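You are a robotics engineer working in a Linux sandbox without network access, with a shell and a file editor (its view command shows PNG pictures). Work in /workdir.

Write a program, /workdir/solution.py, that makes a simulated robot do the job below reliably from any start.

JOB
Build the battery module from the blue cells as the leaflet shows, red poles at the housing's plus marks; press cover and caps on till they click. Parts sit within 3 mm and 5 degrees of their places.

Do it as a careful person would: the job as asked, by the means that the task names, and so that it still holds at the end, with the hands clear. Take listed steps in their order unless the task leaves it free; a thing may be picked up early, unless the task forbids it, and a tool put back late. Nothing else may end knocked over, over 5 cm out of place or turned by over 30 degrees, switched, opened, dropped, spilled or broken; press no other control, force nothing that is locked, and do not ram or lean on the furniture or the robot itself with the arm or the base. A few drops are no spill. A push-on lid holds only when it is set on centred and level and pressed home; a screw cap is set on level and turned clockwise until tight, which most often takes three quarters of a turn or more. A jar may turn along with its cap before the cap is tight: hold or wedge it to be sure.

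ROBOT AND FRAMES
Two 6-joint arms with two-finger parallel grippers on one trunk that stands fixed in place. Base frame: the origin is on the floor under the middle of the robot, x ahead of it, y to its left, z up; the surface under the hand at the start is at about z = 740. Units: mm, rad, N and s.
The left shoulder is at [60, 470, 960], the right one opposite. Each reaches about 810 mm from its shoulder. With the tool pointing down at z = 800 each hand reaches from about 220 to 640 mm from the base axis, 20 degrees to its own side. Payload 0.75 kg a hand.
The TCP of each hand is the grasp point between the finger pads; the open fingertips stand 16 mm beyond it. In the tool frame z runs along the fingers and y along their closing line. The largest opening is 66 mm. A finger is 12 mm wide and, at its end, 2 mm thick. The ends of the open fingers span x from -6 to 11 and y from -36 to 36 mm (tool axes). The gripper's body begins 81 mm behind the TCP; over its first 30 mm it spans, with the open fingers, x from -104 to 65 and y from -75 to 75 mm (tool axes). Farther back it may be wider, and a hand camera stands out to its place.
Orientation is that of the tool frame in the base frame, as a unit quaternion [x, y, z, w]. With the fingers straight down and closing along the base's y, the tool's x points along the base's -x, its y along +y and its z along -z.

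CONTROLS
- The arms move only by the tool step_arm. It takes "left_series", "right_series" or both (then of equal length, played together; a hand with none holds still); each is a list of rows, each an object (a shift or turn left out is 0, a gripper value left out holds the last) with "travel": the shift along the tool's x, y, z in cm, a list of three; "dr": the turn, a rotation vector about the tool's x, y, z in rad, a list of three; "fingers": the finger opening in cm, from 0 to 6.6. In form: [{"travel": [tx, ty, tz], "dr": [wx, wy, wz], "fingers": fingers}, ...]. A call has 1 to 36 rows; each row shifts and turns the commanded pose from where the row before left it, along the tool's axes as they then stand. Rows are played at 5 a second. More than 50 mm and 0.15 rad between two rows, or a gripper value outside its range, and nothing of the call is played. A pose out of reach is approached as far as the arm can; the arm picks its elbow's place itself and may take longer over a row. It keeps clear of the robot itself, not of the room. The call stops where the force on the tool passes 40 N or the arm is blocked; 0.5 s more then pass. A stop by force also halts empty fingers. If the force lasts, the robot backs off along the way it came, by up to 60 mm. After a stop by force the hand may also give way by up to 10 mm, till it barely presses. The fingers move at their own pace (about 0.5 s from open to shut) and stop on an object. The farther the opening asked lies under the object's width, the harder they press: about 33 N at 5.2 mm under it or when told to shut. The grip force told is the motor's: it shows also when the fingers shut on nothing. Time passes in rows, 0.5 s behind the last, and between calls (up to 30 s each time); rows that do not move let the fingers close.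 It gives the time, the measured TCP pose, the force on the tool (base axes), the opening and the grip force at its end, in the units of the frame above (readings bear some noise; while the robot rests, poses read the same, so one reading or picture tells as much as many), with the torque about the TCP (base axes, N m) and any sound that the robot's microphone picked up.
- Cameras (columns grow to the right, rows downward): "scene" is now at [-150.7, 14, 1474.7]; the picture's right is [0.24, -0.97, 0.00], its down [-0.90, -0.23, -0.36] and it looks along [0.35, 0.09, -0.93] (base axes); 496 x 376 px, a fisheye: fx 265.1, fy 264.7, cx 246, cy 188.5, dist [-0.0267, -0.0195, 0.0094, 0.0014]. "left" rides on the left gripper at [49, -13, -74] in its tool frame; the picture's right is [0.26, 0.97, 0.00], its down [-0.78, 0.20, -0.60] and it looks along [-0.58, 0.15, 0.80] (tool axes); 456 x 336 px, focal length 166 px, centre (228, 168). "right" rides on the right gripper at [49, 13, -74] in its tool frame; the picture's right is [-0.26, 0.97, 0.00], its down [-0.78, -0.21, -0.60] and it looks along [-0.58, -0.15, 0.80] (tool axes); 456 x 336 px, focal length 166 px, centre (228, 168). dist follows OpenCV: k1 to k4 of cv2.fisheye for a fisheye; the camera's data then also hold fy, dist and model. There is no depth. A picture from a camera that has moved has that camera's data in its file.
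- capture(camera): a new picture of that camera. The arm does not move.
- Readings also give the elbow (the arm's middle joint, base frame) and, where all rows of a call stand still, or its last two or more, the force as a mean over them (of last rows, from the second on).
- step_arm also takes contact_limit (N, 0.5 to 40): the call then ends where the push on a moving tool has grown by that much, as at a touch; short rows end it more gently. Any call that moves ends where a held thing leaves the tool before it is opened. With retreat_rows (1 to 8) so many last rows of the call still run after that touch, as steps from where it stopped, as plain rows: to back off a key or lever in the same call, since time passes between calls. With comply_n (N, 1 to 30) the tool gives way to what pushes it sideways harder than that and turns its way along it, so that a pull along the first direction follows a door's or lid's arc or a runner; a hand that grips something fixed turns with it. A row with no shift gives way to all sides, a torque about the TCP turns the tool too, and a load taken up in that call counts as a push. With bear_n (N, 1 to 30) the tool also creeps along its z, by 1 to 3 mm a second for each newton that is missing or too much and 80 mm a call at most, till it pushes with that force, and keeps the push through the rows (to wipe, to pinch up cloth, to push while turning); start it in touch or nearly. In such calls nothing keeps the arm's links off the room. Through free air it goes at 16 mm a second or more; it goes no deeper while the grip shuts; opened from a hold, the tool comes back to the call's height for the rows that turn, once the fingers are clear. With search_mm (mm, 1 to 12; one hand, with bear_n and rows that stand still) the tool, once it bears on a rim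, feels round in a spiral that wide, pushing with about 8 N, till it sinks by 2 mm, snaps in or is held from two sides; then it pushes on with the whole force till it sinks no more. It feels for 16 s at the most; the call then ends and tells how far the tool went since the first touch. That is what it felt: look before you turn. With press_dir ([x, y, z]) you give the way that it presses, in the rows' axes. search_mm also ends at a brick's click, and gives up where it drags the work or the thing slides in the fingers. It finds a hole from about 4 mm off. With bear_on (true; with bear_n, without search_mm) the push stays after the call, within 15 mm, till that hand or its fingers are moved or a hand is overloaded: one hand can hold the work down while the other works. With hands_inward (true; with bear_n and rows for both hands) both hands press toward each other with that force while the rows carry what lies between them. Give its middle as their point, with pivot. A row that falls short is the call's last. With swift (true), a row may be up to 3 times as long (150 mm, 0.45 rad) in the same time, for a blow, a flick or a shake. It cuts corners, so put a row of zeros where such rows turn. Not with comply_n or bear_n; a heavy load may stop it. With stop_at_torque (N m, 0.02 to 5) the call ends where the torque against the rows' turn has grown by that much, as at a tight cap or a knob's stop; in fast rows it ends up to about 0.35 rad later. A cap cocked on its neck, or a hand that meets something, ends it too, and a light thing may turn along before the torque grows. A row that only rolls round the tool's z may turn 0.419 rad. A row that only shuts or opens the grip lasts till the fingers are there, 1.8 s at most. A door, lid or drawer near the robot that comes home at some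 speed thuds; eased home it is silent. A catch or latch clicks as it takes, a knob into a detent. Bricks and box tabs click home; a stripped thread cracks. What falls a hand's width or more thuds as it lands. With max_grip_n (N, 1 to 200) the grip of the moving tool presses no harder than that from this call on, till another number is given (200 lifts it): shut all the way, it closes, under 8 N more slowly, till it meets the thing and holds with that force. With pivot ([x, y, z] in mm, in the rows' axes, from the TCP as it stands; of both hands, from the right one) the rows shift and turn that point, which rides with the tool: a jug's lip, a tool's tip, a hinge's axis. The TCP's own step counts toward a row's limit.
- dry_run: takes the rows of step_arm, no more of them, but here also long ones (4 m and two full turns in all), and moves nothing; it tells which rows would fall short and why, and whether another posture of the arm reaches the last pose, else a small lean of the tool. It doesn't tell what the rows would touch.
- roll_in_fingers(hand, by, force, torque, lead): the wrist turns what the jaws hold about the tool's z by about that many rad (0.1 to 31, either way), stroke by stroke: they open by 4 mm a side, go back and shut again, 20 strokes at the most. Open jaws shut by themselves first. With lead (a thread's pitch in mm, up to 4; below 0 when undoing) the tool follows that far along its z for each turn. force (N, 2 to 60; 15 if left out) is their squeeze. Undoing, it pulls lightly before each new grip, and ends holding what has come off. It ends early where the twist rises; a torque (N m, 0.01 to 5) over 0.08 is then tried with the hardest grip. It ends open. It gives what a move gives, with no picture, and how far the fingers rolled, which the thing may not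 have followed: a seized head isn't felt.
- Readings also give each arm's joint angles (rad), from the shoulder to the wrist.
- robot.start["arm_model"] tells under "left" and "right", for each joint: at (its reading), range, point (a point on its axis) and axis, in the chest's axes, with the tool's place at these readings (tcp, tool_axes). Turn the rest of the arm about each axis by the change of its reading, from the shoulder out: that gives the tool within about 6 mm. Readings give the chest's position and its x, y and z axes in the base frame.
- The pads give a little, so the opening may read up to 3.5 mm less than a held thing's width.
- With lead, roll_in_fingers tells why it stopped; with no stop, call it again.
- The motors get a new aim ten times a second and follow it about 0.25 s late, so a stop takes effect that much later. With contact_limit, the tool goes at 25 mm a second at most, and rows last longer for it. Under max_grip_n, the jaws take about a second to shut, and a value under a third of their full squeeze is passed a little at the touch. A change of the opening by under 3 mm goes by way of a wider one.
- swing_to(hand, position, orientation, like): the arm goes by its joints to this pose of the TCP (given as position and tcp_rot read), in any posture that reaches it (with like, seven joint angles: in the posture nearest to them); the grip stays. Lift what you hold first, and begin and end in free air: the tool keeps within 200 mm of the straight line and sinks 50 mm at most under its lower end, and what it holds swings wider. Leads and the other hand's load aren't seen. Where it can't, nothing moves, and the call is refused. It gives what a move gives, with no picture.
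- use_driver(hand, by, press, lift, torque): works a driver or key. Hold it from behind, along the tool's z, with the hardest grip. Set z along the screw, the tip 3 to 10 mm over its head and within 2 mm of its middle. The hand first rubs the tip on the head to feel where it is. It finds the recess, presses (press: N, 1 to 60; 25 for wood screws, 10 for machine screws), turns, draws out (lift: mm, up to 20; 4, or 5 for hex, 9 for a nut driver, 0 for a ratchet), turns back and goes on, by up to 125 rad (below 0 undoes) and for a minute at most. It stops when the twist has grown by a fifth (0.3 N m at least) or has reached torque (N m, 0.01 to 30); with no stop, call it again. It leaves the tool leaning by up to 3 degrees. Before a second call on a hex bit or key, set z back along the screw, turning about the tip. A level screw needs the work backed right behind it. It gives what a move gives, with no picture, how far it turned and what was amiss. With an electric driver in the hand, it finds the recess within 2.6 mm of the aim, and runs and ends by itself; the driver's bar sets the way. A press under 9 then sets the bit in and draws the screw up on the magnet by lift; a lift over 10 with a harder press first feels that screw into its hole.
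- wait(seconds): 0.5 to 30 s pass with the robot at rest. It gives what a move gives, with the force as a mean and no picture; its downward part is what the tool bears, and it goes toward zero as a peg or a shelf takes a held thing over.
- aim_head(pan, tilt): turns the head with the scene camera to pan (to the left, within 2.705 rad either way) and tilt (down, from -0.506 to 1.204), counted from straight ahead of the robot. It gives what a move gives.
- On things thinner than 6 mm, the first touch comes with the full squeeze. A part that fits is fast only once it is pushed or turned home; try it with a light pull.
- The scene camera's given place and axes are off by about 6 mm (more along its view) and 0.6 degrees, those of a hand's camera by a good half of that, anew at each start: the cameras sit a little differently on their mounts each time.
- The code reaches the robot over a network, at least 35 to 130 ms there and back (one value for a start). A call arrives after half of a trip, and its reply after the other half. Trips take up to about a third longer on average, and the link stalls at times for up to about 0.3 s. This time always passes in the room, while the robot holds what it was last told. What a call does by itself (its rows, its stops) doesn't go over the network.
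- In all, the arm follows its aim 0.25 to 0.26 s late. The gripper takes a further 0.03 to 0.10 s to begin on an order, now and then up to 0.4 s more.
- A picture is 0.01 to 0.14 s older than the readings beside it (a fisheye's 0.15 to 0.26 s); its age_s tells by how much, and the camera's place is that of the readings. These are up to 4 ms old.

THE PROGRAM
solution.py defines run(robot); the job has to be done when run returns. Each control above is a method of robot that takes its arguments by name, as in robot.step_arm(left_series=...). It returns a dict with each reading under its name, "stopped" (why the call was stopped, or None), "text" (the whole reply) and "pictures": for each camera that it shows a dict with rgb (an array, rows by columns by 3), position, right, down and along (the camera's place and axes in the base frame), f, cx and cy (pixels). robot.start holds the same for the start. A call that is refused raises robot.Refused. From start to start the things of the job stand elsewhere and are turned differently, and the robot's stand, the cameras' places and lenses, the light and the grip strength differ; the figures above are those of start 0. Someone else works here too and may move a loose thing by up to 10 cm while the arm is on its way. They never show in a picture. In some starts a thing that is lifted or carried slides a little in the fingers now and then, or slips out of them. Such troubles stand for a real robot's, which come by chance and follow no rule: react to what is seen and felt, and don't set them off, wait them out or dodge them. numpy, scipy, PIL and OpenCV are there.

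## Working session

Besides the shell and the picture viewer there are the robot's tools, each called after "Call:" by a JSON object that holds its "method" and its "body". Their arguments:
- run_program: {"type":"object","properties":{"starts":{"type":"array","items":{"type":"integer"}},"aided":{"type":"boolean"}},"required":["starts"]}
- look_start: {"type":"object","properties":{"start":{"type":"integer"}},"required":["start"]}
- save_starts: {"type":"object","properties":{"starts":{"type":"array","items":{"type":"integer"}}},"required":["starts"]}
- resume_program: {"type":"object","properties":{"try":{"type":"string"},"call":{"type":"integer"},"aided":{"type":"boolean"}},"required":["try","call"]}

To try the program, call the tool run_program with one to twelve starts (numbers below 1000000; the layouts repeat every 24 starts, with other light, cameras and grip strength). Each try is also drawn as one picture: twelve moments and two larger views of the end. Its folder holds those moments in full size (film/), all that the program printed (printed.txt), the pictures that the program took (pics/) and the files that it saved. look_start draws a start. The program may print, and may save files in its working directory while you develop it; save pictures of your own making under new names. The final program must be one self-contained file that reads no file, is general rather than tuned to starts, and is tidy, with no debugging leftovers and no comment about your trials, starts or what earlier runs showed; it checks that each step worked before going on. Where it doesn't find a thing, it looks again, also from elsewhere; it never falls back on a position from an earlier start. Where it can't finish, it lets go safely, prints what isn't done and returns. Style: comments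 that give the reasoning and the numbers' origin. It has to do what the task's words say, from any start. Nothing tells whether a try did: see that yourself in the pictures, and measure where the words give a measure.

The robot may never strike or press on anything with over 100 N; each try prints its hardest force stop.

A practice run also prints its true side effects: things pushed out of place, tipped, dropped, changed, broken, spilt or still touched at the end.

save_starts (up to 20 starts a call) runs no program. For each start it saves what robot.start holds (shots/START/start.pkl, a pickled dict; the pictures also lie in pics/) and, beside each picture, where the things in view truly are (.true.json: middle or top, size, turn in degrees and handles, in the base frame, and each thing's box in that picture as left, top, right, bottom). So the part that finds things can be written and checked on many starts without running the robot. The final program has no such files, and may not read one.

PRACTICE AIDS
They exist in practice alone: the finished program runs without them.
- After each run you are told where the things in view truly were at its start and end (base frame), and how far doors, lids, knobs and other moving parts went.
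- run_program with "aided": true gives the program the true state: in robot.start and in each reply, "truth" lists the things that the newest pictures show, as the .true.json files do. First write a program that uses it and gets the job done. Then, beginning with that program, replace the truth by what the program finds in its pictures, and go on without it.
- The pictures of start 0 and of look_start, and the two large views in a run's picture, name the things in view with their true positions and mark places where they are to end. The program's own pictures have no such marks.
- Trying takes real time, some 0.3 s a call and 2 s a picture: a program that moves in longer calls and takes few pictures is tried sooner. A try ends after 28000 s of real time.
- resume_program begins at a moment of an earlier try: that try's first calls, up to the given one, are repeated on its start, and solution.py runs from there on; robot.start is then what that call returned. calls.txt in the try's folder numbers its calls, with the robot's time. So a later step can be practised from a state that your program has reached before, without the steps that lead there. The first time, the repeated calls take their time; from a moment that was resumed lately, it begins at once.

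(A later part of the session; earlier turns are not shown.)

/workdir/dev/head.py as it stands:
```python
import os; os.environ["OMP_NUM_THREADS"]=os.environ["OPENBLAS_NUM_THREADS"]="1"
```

View /tmp/m.png

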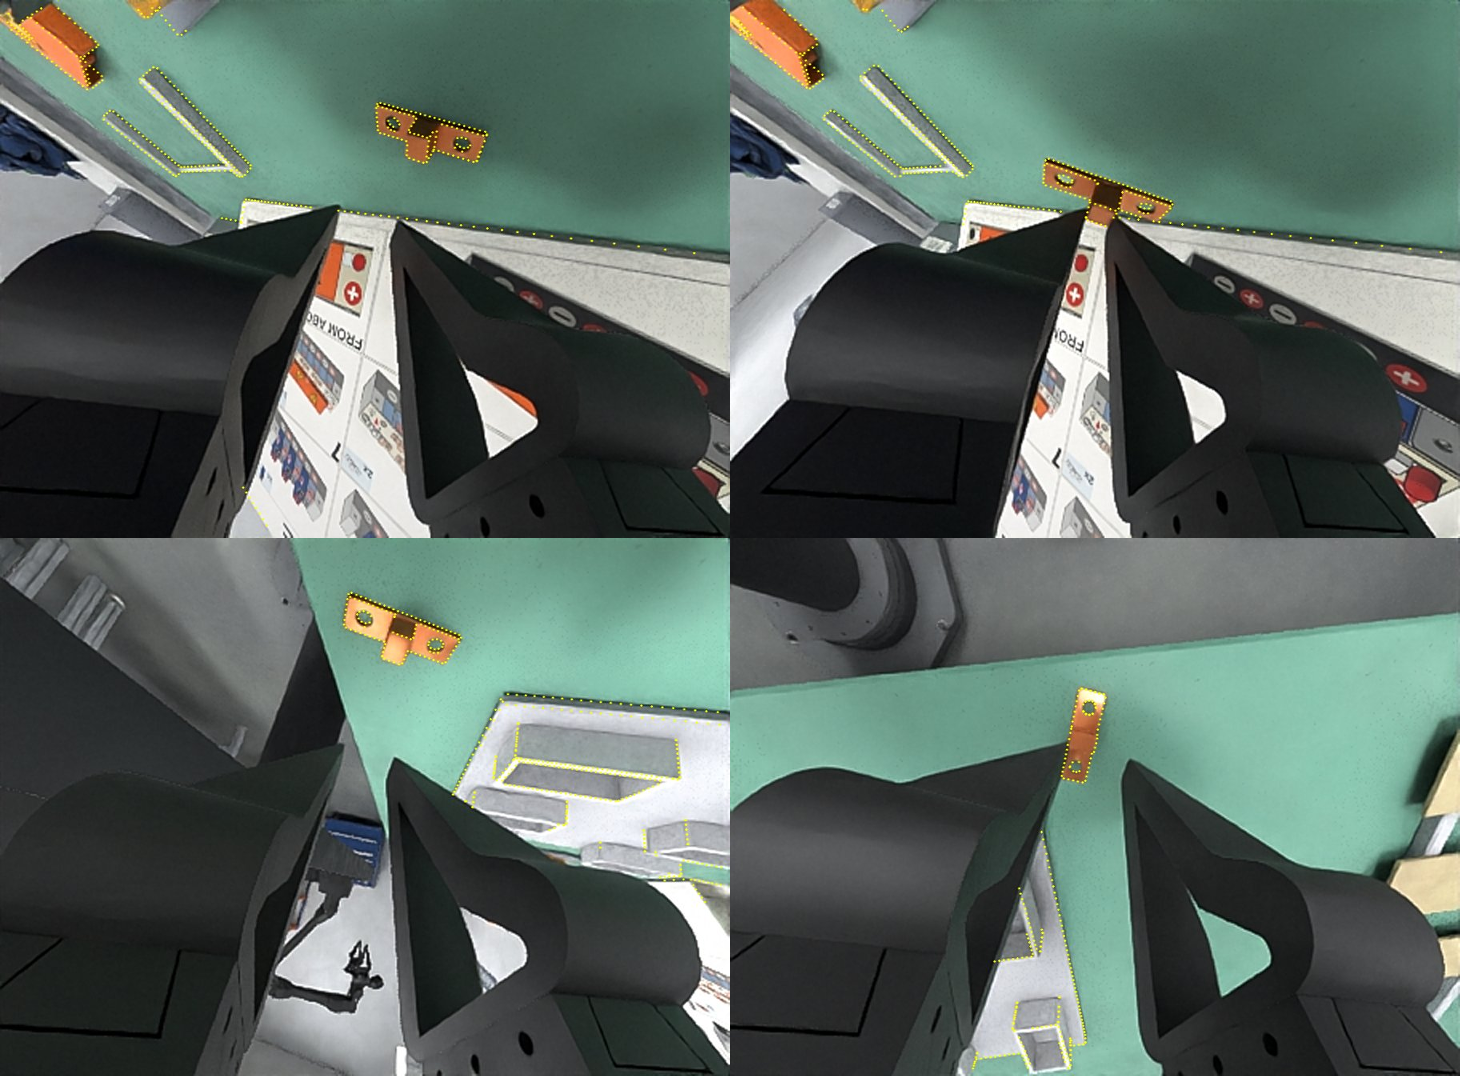

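```bash
cd /workdir && wc -l src/*.py dev/*.py && cat build.sh
```

```text
   144 src/a_geometry.py
   237 src/b_shapes.py
   243 src/c_pictures.py
   473 src/d_world.py
   171 src/e_plans.py
   141 src/f_arms.py
   359 src/g_job.py
    41 dev/cm.py
    33 dev/cm2.py
    16 dev/cm3.py
    20 dev/col1.py
     8 dev/col2.py
    20 dev/col3.py
    19 dev/col4.py
   475 dev/e1.py
    46 dev/em.py
    49 dev/em2.py
    27 dev/ex.py
    44 dev/fit2.py
    59 dev/fitall.py
    59 dev/fitall2.py
    71 dev/fitfinger.py
    19 dev/fr.py
    10 dev/fr2.py
    16 dev/fr3.py
    26 dev/fr4.py
    14 dev/grip1.py
     1 dev/head.py
    76 dev/kin.py
    17 dev/lay.py
   101 dev/models0.py
    14 dev/mont.py
    12 dev/ortho.py
    15 dev/plot.py
    25 dev/prep.py
    65 dev/prep2.py
    19 dev/rect.py
    10 dev/rep.py
    13 dev/show.py
  1768 dev/sol.py
    25 dev/survey_run.py
    17 dev/t1.py
    16 dev/t2.py
    10 dev/t3.py
    15 dev/t4.py
    12 dev/t5.py
    11 dev/t6.py
    87 dev/tail.py
    18 dev/tcol.py
     8 dev/thouse.py
    13 dev/tleaf.py
    39 dev/tplan.py
    56 dev/tsurvey.py
   122 dev/vis0.py
  5425 total
#!/bin/bash
# build.sh [tail]: concatenates src/*.py (and a dev-only tail) into solution.py
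cd /workdir; cat src/*.py > dev/sol.py
if [ -n "$1" ]; then cat dev/head.py src/*.py "$@" > solution.py; else cat src/*.py > solution.py; fi
python3 -m pyflakes solution.py 2>/dev/null | grep -v "unable to detect" | head; python3 -c "import ast;ast.parse(open('solution.py').read())"
```

```bash
cd /workdir && cat src/a_geometry.py src/b_shapes.py
```

```text
"""Builds the battery module as its leaflet shows.

Every part is described by a few convex solids. The program finds those solids in the pictures and fits them, together
with the errors of the arms and cameras, in one Kalman filter. A planner picks a grasp that works both where a part lies
and where it belongs, with stops on the mat where no single grasp does. Units: mm, rad, N; poses are 4 x 4 matrices.
"""
from dataclasses import dataclass, field, replace

import cv2
import numpy as np
from scipy.spatial import ConvexHull
from scipy.spatial.transform import Rotation

TABLE = 740.0
SIDES = ("left", "right")
X, Y, Z = np.eye(3)
DEG = np.pi / 180


class Setback(Exception):
    """A step did not work out; the part is looked for again and the step is repeated."""


# ---------------------------------------------------------------------------------------------------------------- poses

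def frame(rot=np.eye(3), pos=(0, 0, 0)):
    rot, pos = np.asarray(rot), np.asarray(pos, float)
    pose = np.zeros(np.broadcast_shapes(rot.shape[:-2], pos.shape[:-1]) + (4, 4))
    pose[..., :3, :3], pose[..., :3, 3], pose[..., 3, 3] = rot, pos, 1
    return pose


def shift(pos):
    return frame(pos=pos)


def turn(axis, angle):
    vectors = np.multiply.outer(angle, axis)
    return frame(Rotation.from_rotvec(vectors.reshape(-1, 3)).as_matrix().reshape(vectors.shape + (3,)))


def inv(pose):
    rot = pose[..., :3, :3].swapaxes(-1, -2)
    return frame(rot, -(rot @ pose[..., :3, 3:])[..., 0])


def apply(pose, points):
    return points @ pose[..., :3, :3].swapaxes(-1, -2) + pose[..., None, :3, 3]


def twist(step):
    """The pose for six numbers: a shift and a rotation vector."""
    step = np.array(step, float)
    return frame(Rotation.from_rotvec(step[..., 3:]).as_matrix(), step[..., :3])


def untwist(pose):
    return np.concatenate([pose[..., :3, 3], Rotation.from_matrix(pose[..., :3, :3]).as_rotvec()], -1)


def adjoint(pose):
    """Carries a small twist from the pose's own axes into those that the pose is given in."""
    rot = pose[:3, :3]
    return np.block([[rot, np.cross(pose[:3, 3], rot.T).T], [np.zeros((3, 3)), rot]])


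def spread(mm, degrees):
    """Six standard deviations from one or three for the shift and one or three for the turn."""
    return np.r_[np.ones(3) * mm, np.ones(3) * degrees * DEG]


def unit(vectors):
    return vectors / (np.linalg.norm(vectors, axis=-1, keepdims=True) + 1e-12)


def grid(*axes):
    return np.stack(np.meshgrid(*axes, indexing="ij"), -1).reshape(-1, len(axes)).astype(float)


def ramp(value, none, full):
    return np.clip((value - none) / (full - none), 0, 1)


def both(value):
    return -value, value


# ------------------------------------------------------------------------------------------------------- arm kinematics
# Lengths and joint ranges are those of robot.start["arm_model"]. The left arm's three roll joints count the other way
# round; the program flips them when it reads them, so that one set of formulas serves both arms.

SHOULDER = {"left": np.array([60.0, 470, 960]), "right": np.array([60.0, -470, 960])}
UPPER_ARM = np.array([59.5, 0, 300])
FOREARM = 300.0
HAND = 199.75
LINKS = (np.zeros(3), np.zeros(3), UPPER_ARM, FOREARM * Z, np.zeros(3), np.zeros(3))
AXES = (Z, Y, Y, Z, Y, Z)
DOWN = turn(Y, np.pi)


def read_joints(reply, side):
    sense = -1 if side == "left" else 1
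    return np.delete(reply[side + "_joint angles"], 2) * np.array([sense, 1, 1, sense, 1, sense])


def chain(joints):
    """The frames of the six joints and of the tool, seen from the shoulder."""
    frames = [np.eye(4)]
    for link, axis, angle in zip(LINKS, AXES, np.moveaxis(joints, -1, 0)):
        frames.append(frames[-1] @ shift(link) @ turn(axis, angle))
    return frames[1:] + [frames[-1] @ shift(HAND * Z)]


def jacobian(joints):
    """The tool's twist, in its own axes, for a turn of each joint."""
    *frames, tool = chain(joints)
    return np.array([adjoint(inv(tool) @ joint)[:, 3:] @ axis for joint, axis in zip(frames, AXES)]).T


def solve_joints(tool):
    """Joint angles for tool poses seen from the shoulder: elbow up, wrist bent downward.

    A pose out of reach gives a straight elbow, which strain() rules out.
    """
    wrist = tool[..., :3, 3] - HAND * tool[..., :3, 2]
    upper, kink = np.linalg.norm(UPPER_ARM), np.arctan2(UPPER_ARM[0], UPPER_ARM[2])
    bend = np.arccos(np.clip(((wrist ** 2).sum(-1) - upper ** 2 - FOREARM ** 2) / (2 * upper * FOREARM), -1, 1))
    swing = np.arctan2(wrist[..., 1], wrist[..., 0])
    lean = (np.arctan2(np.hypot(wrist[..., 0], wrist[..., 1]), wrist[..., 2])
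            - np.arctan2(FOREARM * np.sin(bend), upper + FOREARM * np.cos(bend)))
    rest = turn(Y, -lean - bend) @ turn(Z, -swing) @ tool
    return np.stack([swing, lean - kink, bend + kink, np.arctan2(rest[..., 1, 2], rest[..., 0, 2]),
                     np.arccos(np.clip(rest[..., 2, 2], -1, 1)), np.arctan2(rest[..., 2, 1], -rest[..., 2, 0])], -1)


def strain(joints):
    """0 for an easy posture, 1 at the border of the usable ones.

    The borders are the joints' ranges, and a nearly straight elbow or wrist, where the arm follows its rows badly.
    """
    low = np.array([-2.0, -1.7, 0.5, -2.95, 0.25, -2.95])
    high = np.array([2.0, 1.21, 2.9, 2.95, 2.13, 2.95])
    margin = np.array([0.2, 0.1, 0.45, 0.3, 0.35, 0.2])
    return np.maximum(1 - np.minimum(joints - low, high - joints) / margin, 0).max(-1)


# --------------------------------------------------------------------------------------------------------------- shapes

UNKNOWN, MAT, BLUE, RED, BLACK, GREY, WHITE, COPPER, YELLOW, PRINT, FINGER, HOLE = range(12)
OUTLOOKS = unit(np.array([way for way in grid(*[np.arange(-5, 6, 2)] * 3) if abs(way).max() == 5]))


def disc(x, y, radius, heights, corners=12):
    """A prism that stands in for a cylinder; its corners lie as far outside the circle as its sides lie inside."""
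    angles = np.arange(corners) * 2 * np.pi / corners
    radius = radius * 2 / (1 + np.cos(np.pi / corners))
    return np.array([(x + radius * np.cos(a), y + radius * np.sin(a), z) for z in heights for a in angles])


class Shape:
    """Convex solids, each given by its corners and its paint. Solids painted HOLE are cut out of the first one."""

    def __init__(self, solids):
        self.solids = [corners for corners, _ in solids]
        self.paints = np.array([paint for _, paint in solids])
        edges, planes, triangles = [], [], []
        for corners, paint in solids:
            hull = ConvexHull(corners)
            normals = hull.equations[:, :3]
            for face, (triangle, neighbours) in enumerate(zip(hull.simplices, hull.neighbors)):
                triangles.append((corners[triangle], normals[face], paint))
                edges += [corners[np.delete(triangle, k)] for k, other in enumerate(neighbours)
                          if other > face and normals[face] @ normals[other] < 0.9995]
            planes.append(hull.equations[np.unique(hull.equations.round(4), axis=0, return_index=True)[1]])
        self.edges = np.array(edges)
        self.planes = np.array([np.resize(p, (max(map(len, planes)), 4)) for p in planes], np.float32)
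        self.centres = np.array([(c.min(0) + c.max(0)) / 2 for c in self.solids])
        self.radii = np.array([np.linalg.norm(c - m, axis=1).max() for c, m in zip(self.solids, self.centres)])
        self.corners = np.vstack(self.solids)
        self.middle = (self.corners.min(0) + self.corners.max(0)) / 2
        self.radius = np.linalg.norm(self.corners - self.middle, axis=1).max()
        self.strew_spots(*map(np.array, zip(*triangles)))

    def strew_spots(self, triangles, normals, paints, count=500):
        """Spots spread evenly over the surface, and from which of the OUTLOOKS the shape itself leaves each in view."""
        sides = triangles[:, 1:] - triangles[:, :1]
        areas = np.linalg.norm(np.cross(sides[:, 0], sides[:, 1]), axis=1) / 2
        index = np.arange(count)
        face = np.searchsorted(np.cumsum(areas), (index + 0.5) / count * areas.sum())
        weights = np.outer(index, (0.7549, 0.5698)) % 1        # a low-discrepancy sequence leaves no clumps
        weights = np.where(weights.sum(1, keepdims=True) > 1, 1 - weights, weights)
        spots = triangles[face, 0] + np.einsum("nk,nkc->nc", weights, sides[face])
        in_view = np.array([abs(self.cast(eye, unit(spots - eye))[0] - np.linalg.norm(spots - eye, axis=1)) < 0.05
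                            for eye in self.middle + 6 * self.radius * OUTLOOKS])
        outer = in_view.any(0) & (paints[face] != HOLE)
        self.spots, self.normals, self.spot_paints = spots[outer], normals[face[outer]], paints[face[outer]]
        self.in_view, self.spot_area = in_view[:, outer], areas.sum() / count

    def cast(self, eye, rays):
        """Distance, paint and normal where each unit ray from the eye meets the shape."""
        depth, paint, normal = np.full(len(rays), np.inf), np.zeros(len(rays), int), np.zeros((len(rays), 3))
        towards = self.centres - eye
        along = rays @ towards.T
        ray, solid = np.nonzero((along ** 2 > (towards ** 2).sum(1) - self.radii ** 2) & (along > -self.radii))
        planes, each = self.planes[solid], np.arange(len(ray))
        slope = (planes[..., :3] @ rays[ray, :, None].astype(np.float32))[..., 0]
        slope[np.abs(slope) < 1e-9] = 1e-9
        meet = -(self.planes @ np.append(eye, 1).astype(np.float32))[solid] / slope
        way_in, way_out = np.where(slope < 0, meet, -np.inf).argmax(1), np.where(slope > 0, meet, np.inf).argmin(1)
        enter, leave, facing = meet[each, way_in], meet[each, way_out], planes[each, way_in, :3]
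        hit = (enter < leave) & (enter > 0)
        bore = hit & (self.paints[solid] == HOLE)
        if bore.any():
            through = np.full(len(rays), -1)
            through[ray[bore]] = each[bore]
            hole = through[ray]
            cut = (solid == 0) & (hole >= 0) & (enter >= enter[hole]) & (enter < leave[hole])
            enter[cut], facing[cut] = leave[hole[cut]], -planes[hole[cut], way_out[hole[cut]], :3]
            hit &= (enter < leave) & ~bore
        order = each[hit][np.argsort(-enter[hit])]      # the nearest solid is written last
        depth[ray[order]], paint[ray[order]], normal[ray[order]] = enter[order], self.paints[solid[order]], facing[order]
        return depth, paint, normal


def cast(scene, rays):
    """Like Shape.cast, for a list of (shape, pose seen from the camera)."""
    depth, paint, normal = np.full(len(rays), np.inf), np.zeros(len(rays), int), np.zeros((len(rays), 3))
    for shape, pose in scene:
        middle = pose[:3, :3] @ shape.middle + pose[:3, 3]
        clear = middle @ middle - shape.radius ** 2
        near = np.flatnonzero(rays @ middle > (np.sqrt(clear) if clear > 0 else -np.inf))
        if len(near):
            distance, colour, facing = shape.cast(inv(pose)[:3, 3], rays[near] @ pose[:3, :3])
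            front = distance < depth[near]
            near = near[front]
            depth[near], paint[near], normal[near] = distance[front], colour[front], facing[front] @ pose[:3, :3].T
    return depth, paint, normal


# All sizes below were measured on close-up pictures. A part's origin is the middle of its underside; built in, its x
# runs along the row of cells from the plus end to the minus end, and its -y faces the marks on the housing's front.

PITCH = 30.0
SLOTS = (np.arange(6) - 2.5) * PITCH
POLE = 16.0             # the two rows of studs lie this far from the middle line
END_STUD = 105.0
PEG = 75.0              # the cover clicks onto two pegs of the carrier
FLOOR = 4.0             # of the housing
CELL_HEIGHT = 90.0


def cell_solids():
    solids = [(grid(both(12.45), both(28), (0, 89.7)), BLUE),
              (grid(both(8.4), (-28.1, -27), (67.5, 85.6)), RED),
              (grid((12, 12.55), both(22.2), (34, 64.7)), GREY)]
    for sign, pad, collar in ((-1, RED, GREY), (1, BLACK, COPPER)):
        solids += [(grid(both(12.1), (sign * 4.2, sign * 27.9), (89.5, 90.2)), pad),
                   (disc(0, sign * POLE, 5.6, (90, 94.7)), collar), (disc(0, sign * POLE, 2.4, (94, 101), 8), GREY)]
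    return solids


def housing_solids():
    solids = [(grid(both(90), both(32), (0, FLOOR)), BLACK), (grid(both(140), both(54.5), (-6, 0)), GREY)]
    for sign in both(1):
        solids += [(grid(both(118.5), (sign * 30, sign * 32.2), (0, 49)), BLACK),
                   (grid((sign * 90, sign * 118.5), both(29.9), (0, 94)), GREY),
                   (grid((sign * 118, sign * 132), both(24.6), (0, 16.5)), YELLOW)]
        solids += [(grid((sign * 94, sign * 118), (y * 33, y * 46.3), (0, 17)), YELLOW) for y in both(1)]
    solids += [(grid((x - 0.55, x + 0.55), both(31), (0, 48.8)), BLACK) for x in SLOTS[1:] - PITCH / 2]
    solids += [(disc(x, 30, 12.3, (-32.3, -31))[:, [0, 2, 1]], GREY if slot % 2 else RED)
               for slot, x in enumerate(SLOTS)]
    return solids


def carrier_solids():
    solids = [(grid(both(118.8), both(29.2), (0, 3.8)), WHITE)]
    solids += [(disc(x, y, 6.7, (-0.01, 3.81)), HOLE) for x in SLOTS for y in both(POLE)]
    for sign, mark in ((-1, RED), (1, BLACK)):
        solids += [(disc(sign * END_STUD, 14, 10.6, (3.5, 3.9)), mark),
                   (disc(sign * END_STUD, -POLE, 6.8, (3.5, 4.6)), GREY),
                   (disc(sign * END_STUD, -POLE, 2.4, (4, 18), 8), GREY),
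                   (disc(sign * PEG, 0, 2.2, (3.5, 9), 8), WHITE)]
    return solids


def strap_solids(paint):
    return [(grid(both(22.4), both(6.4), (0, 2)), paint), (grid(both(4.3), both(6.4), (1.9, 10.2)), paint),
            *[(disc(x, 0, 3.3, (-0.01, 2.01)), HOLE) for x in both(PITCH / 2)]]


def cover_solids():
    solids = [(grid(both(83.1), both(29.1), (13.5, 16)), COPPER)]
    for sign in both(1):
        warning = [(sign * x, sign * y, z) for x, y in ((22.7, -18), (57.3, -18), (40, 13.2)) for z in (15, 16.1)]
        solids += [(grid(both(83.1), (sign * 26.6, sign * 29.1), (0, 13.6)), COPPER), (np.array(warning), YELLOW)]
    return solids


def cap_solids(paint):
    return [(disc(0, 0, 7.75, (0, 19.6), 16), paint)]


def tray_solids():
    solids = [(grid(both(114.4), both(114.4), (0, 6)), GREY)]
    for x, y, sign in grid((-85, 0, 85), both(70), both(1)):
        solids += [(grid((x + sign * 14, x + sign * 17), (y - 33, y + 33), (5, 25.7)), GREY),
                   (grid((x - 17, x + 17), (y + sign * 30, y + sign * 33), (5, 25.7)), GREY)]
    return solids


def rack_solids():
    return [(grid(both(90), (36.5, 40.4), (0, 3.5)), GREY),
            *[(grid((x - 4.8, x + 4.8), both(40), (0, 11.5)), GREY) for x in both(90)]]


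def leaflet_solids():
    return [(np.array([(x, y, z) for x in both(210) for y, z in ((-94, 0), (54, 266), (96, 0))], float), PRINT)]


def bin_solids():
    profile = ((65, -98, 0), (75, -117, 45), (75, -117, 68), (75, -65, 125), (75, 117, 125), (68, 113, 0))
    return [(np.array([(sign * x, y, z) for x, y, z in profile for sign in both(1)], float), PRINT)]


def finger_solids(sign):
    """One finger as its camera sees it, in the tool's axes with the jaws shut; the second solid is a generous mask."""
    blade = [(8.5, 0.1, 16.3), (8.5, 0.6, 16.3), (-1.5, 0.1, 16.3), (-1.5, 0.6, 16.3), (-27.5, 7.2, -56),
             (20, 7.2, -56), (17.7, 22.5, -31), (-19, 22.5, -31), (20, 22.5, -56), (-27, 22.5, -56)]
    root = [(x, y, z) for x in (-27, 22) for y, z in ((10, -28), (30, -31), (50, -44), (70, -62), (5, -66))]
    return [(np.array(corners, float) * (1, sign, 1), FINGER) for corners in (blade, root)]


FINGERS = [Shape(finger_solids(sign)) for sign in both(1)]


@dataclass(eq=False)
class Kind:
    name: str
    shape: Shape
    paint: int                                      # what it mostly looks like
    rests: list = field(default_factory=lambda: [np.eye(4)])       # the ways it can lie, the usual ones first
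    usual: int = 1                                  # how many of these are usual
    count: int = 1
    mass: float = 0.0                               # kg, where the arm notices it
    lookalikes: list = ()                           # changes of pose that only small details give away
    holes: np.ndarray = None                        # where studs pass through it
    studs: np.ndarray = None

    def resting(self, rest, place, yaw):
        """Poses of the part lying that way with its middle over the given places."""
        low = apply(rest, self.shape.corners)[:, 2].min()
        middle = rest[:3, :3] @ self.shape.middle
        return shift(place) @ turn(Z, yaw) @ shift((-middle[0], -middle[1], -low)) @ rest


def tipped(axis, *degrees):
    return [turn(axis, angle * DEG) for angle in degrees]


HOUSING = Kind("housing", Shape(housing_solids()), BLACK)
TRAY = Kind("tray", Shape(tray_solids()), GREY)
RACK = Kind("rack", Shape(rack_solids()), GREY)
LEAFLET = Kind("leaflet", Shape(leaflet_solids()), PRINT)
BIN = Kind("bin", Shape(bin_solids()), PRINT)
CLIPBOARD = Kind("clipboard", Shape([(grid(both(114), both(160), (0, 5)), PRINT)]), PRINT)
CELL = Kind("cell", Shape(cell_solids()), BLUE, tipped(Y, 0, 90, -90, 45, -45) + tipped(X, 90, -90), 5, 6, 0.25,
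            [shift(CELL_HEIGHT / 2 * Z) @ flip @ shift(-CELL_HEIGHT / 2 * Z)
             for flip in tipped(X, 0, 180) + tipped(Y, 180) + tipped(Z, 180)], studs=grid([0], both(POLE), [96]))
CARRIER = Kind("carrier", Shape(carrier_solids()), WHITE,
               lookalikes=[shift(x * X) @ flip for x in (0, -PITCH, PITCH) for flip in tipped(Z, 0, 180)],
               holes=grid(SLOTS, both(POLE), [2]), studs=np.r_[grid(both(END_STUD), [-POLE], [10]), grid(both(PEG), [0], [8])])
COVER = Kind("cover", Shape(cover_solids()), COPPER, tipped(X, 0, 180), holes=grid(both(PEG), [0], [10]))
STRAP_HOLES = grid(both(PITCH / 2), [0], [1])
STRAP_RESTS = tipped(X, 0, 90) + tipped(Y, 156)     # on its back a strap rests on the hump and one end
COPPER_STRAP = Kind("copper strap", Shape(strap_solids(COPPER)), COPPER, STRAP_RESTS, 1, 5, holes=STRAP_HOLES)
SILVER_STRAP = Kind("silver strap", Shape(strap_solids(GREY)), GREY, STRAP_RESTS, 1, 2, holes=STRAP_HOLES)
RED_CAP = Kind("red cap", Shape(cap_solids(RED)), RED, tipped(X, 0, 90), holes=np.array([10 * Z]))
BLACK_CAP = Kind("black cap", Shape(cap_solids(BLACK)), BLACK, tipped(X, 0, 90), holes=np.array([10 * Z]))
FIXTURES = (HOUSING, TRAY, RACK, LEAFLET, BIN, CLIPBOARD)
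PARTS = (CELL, CARRIER, COVER, COPPER_STRAP, RED_CAP, SILVER_STRAP, BLACK_CAP)
SMALL = (COPPER_STRAP, SILVER_STRAP, RED_CAP, BLACK_CAP)
```

```bash
cd /workdir && cat src/f_arms.py
```

```text
# ----------------------------------------------------------------------------------------------------------------- arms
# A joint comes to rest off its command: by SAG for each N m of weight, and short by its friction. Both were fitted to
# readings, with these masses (link, place, kg), and are added to the rows in advance.

MASSES = ((1, 0.7 * UPPER_ARM, 0.79), (2, 105 * Z, 0.32), (3, -45 * Z, 0.41), (4, 40 * Z, 0.115), (5, (-10, 0, 95), 0.65))
SAG = np.array([0, 2.5, 3.7, 12, 10, 0]) / 1000
FRICTION = np.array([6.5, 1, 5.5, 1.5, 1.5, 4.5]) / 1000
LOAD_FRICTION = np.array([0, 1.4, 0, 0, 0, 0]) / 1000
BRISK, GENTLE, CREEP = 30.0, 14.0, 4.0      # mm a row; 300 mm count as 1 rad


def torques(joints, load):
    frames, total = chain(joints), np.zeros(joints.shape)
    for last, place, mass in MASSES + ((5, HAND * Z, load),):
        centre = apply(frames[last], np.array([place], float))[..., 0, :]
        for joint in range(last + 1):
            moment = np.cross(centre - frames[joint][..., :3, 3], -9.81e-3 * mass * Z)
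            total[..., joint] += (frames[joint][..., :3, :3] @ AXES[joint] * moment).sum(-1)
    return total


def eased(length):
    """Stations along a way of so many full rows, with a soft start and a softer end."""
    for count in range(1, 99):
        speeds = np.minimum(1, np.minimum(np.arange(1, count + 1) / 2.5, np.arange(count, 0, -1) / 4))
        if speeds.sum() >= length:
            return np.cumsum(speeds) * length / speeds.sum()


class Arm:
    """Moves one arm in true poses: the world's estimate of its errors and its sag and friction are allowed for."""

    def __init__(self, robot, world, side):
        self.robot, self.world, self.side = robot, world, side
        self.reply, self.palette = robot.start, Palette()
        self.held, self.friction = None, np.ones(6)
        self.aim = self.command(self.joints, 0)

    @property
    def joints(self):
        return read_joints(self.reply, self.side)

    @property
    def tool(self):
        return self.world.tool(self.side, self.joints)

    @property
    def gap(self):
        return self.reply[self.side + "_finger_gap"]

    def command(self, joints, ways):
        """What to command for the joints to arrive at these angles, each coming from the given way (-1 to 1)."""
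        weight = torques(joints, self.held.kind.mass if self.held else 0)
        return joints - SAG * weight + ways * self.friction * (FRICTION + LOAD_FRICTION * np.abs(weight))

    def call(self, rows, **options):
        try:
            self.reply = self.robot.step_arm(**{self.side + "_series": rows}, **options)
        except self.robot.Refused as refusal:
            raise Setback(f"a move was refused: {refusal}") from refusal
        return self.reply["stopped"]

    def play(self, path, pace, opening=None, **options):
        """Follows joint angles in rows. Returns why a call was stopped, if one was."""
        path = np.vstack([self.joints, path])
        tools = chain(path)[-1]
        steps = untwist(inv(tools[:-1]) @ tools[1:])
        lengths = np.maximum(np.linalg.norm(steps[:, :3], axis=1), 300 * np.linalg.norm(steps[:, 3:], axis=1)) / pace
        marks = np.r_[0, np.cumsum(lengths + 1e-9)]
        calls = int(marks[-1] / 30) + 1
        for number in range(calls):
            stations = number * marks[-1] / calls + eased(marks[-1] / calls)
            targets = np.array([np.interp(stations, marks, angles) for angles in path.T]).T
            # A joint that has less than 1.5 mrad to go is left in the middle of its friction, where it stays put.
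            ways = [np.zeros(6)]
            for change in np.diff(targets, axis=0, prepend=self.joints[None]):
                ways.append(np.clip(ways[-1] + change / 0.0015, -1, 1))
            aims = np.vstack([self.aim, self.command(targets, np.array(ways[1:]))])
            tools = chain(aims)[-1]
            rows = [{"travel": (step[:3] / 10).tolist(), "dr": step[3:].tolist()}
                    for step in untwist(inv(tools[:-1]) @ tools[1:])] + [{}]
            if opening is not None:
                rows[0]["fingers"] = opening / 10
            stopped = self.call(rows, **options)
            self.aim, self.miss, self.way = aims[-1], self.joints - targets[-1], ways[-1]
            if stopped:
                self.aim = self.command(self.joints, 0)
                return stopped
        return None

    def learn(self):
        """After a free move: what is left of the miss lies in the believed command or in the friction."""
        self.aim = self.aim + 0.5 * self.miss * np.abs(self.way)
        self.friction = np.clip(self.friction - 0.08 * self.miss * self.way / (FRICTION + 4 * LOAD_FRICTION), 0.4, 2)

    def line(self, pose):
        start = self.tool
        return self.world.joints(self.side, start @ twist(np.outer(np.arange(1, 13) / 12, untwist(inv(start) @ pose))))

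    def move(self, path, pace=GENTLE, opening=None):
        """A move through free air."""
        stopped = self.play(path, pace, opening)
        if stopped or np.abs(self.off(self.world.tool(self.side, path[-1]), TIP[None])).max() > 9:
            raise Setback(stopped or f"something is in the way of the {self.side} hand")
        self.learn()

    def off(self, pose, points):
        """How far points that ride on the tool are from where this pose of it would have them."""
        return apply(self.tool, points) - apply(pose, points)

    def settle(self, pose, points, within, pace=GENTLE):
        """Goes straight to a pose, and again while the points miss; each call scatters anew by about 0.6 mm."""
        for _ in range(4):
            if np.linalg.norm(self.off(pose, points) / within, axis=1).max() < 1:
                return
            self.move(self.line(pose), pace)

    def travel(self, pose, opening=None):
        points = hand_points(self.gap, self.gap if opening is None else opening)
        if self.held:
            points = np.vstack([points, apply(self.held.pose, self.held.kind.shape.spots[::4])])
        self.move(route(self.world, self.side, self.joints, self.world.joints(self.side, pose), points)[1:], BRISK, opening)

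    def rise(self, height):
        self.move(self.line(shift(height * Z) @ self.tool))

    def bear_down(self, force, rows, **options):
        """Presses straight down. The robot shifts its command itself for that, so it is reckoned anew afterwards."""
        self.call([{}] * rows, bear_n=force, press_dir=(-self.tool[2, :3]).tolist(), **options)
        self.aim = self.command(self.joints, 0)

    def grip(self, opening):
        self.call([{"fingers": opening / 10}, {}])

    def capture(self):
        data = self.robot.capture(camera=self.side)["pictures"][self.side]
        picture = Picture(self.side, data, self.palette, self.reply)
        self.world.place_camera(picture)
        return picture
```

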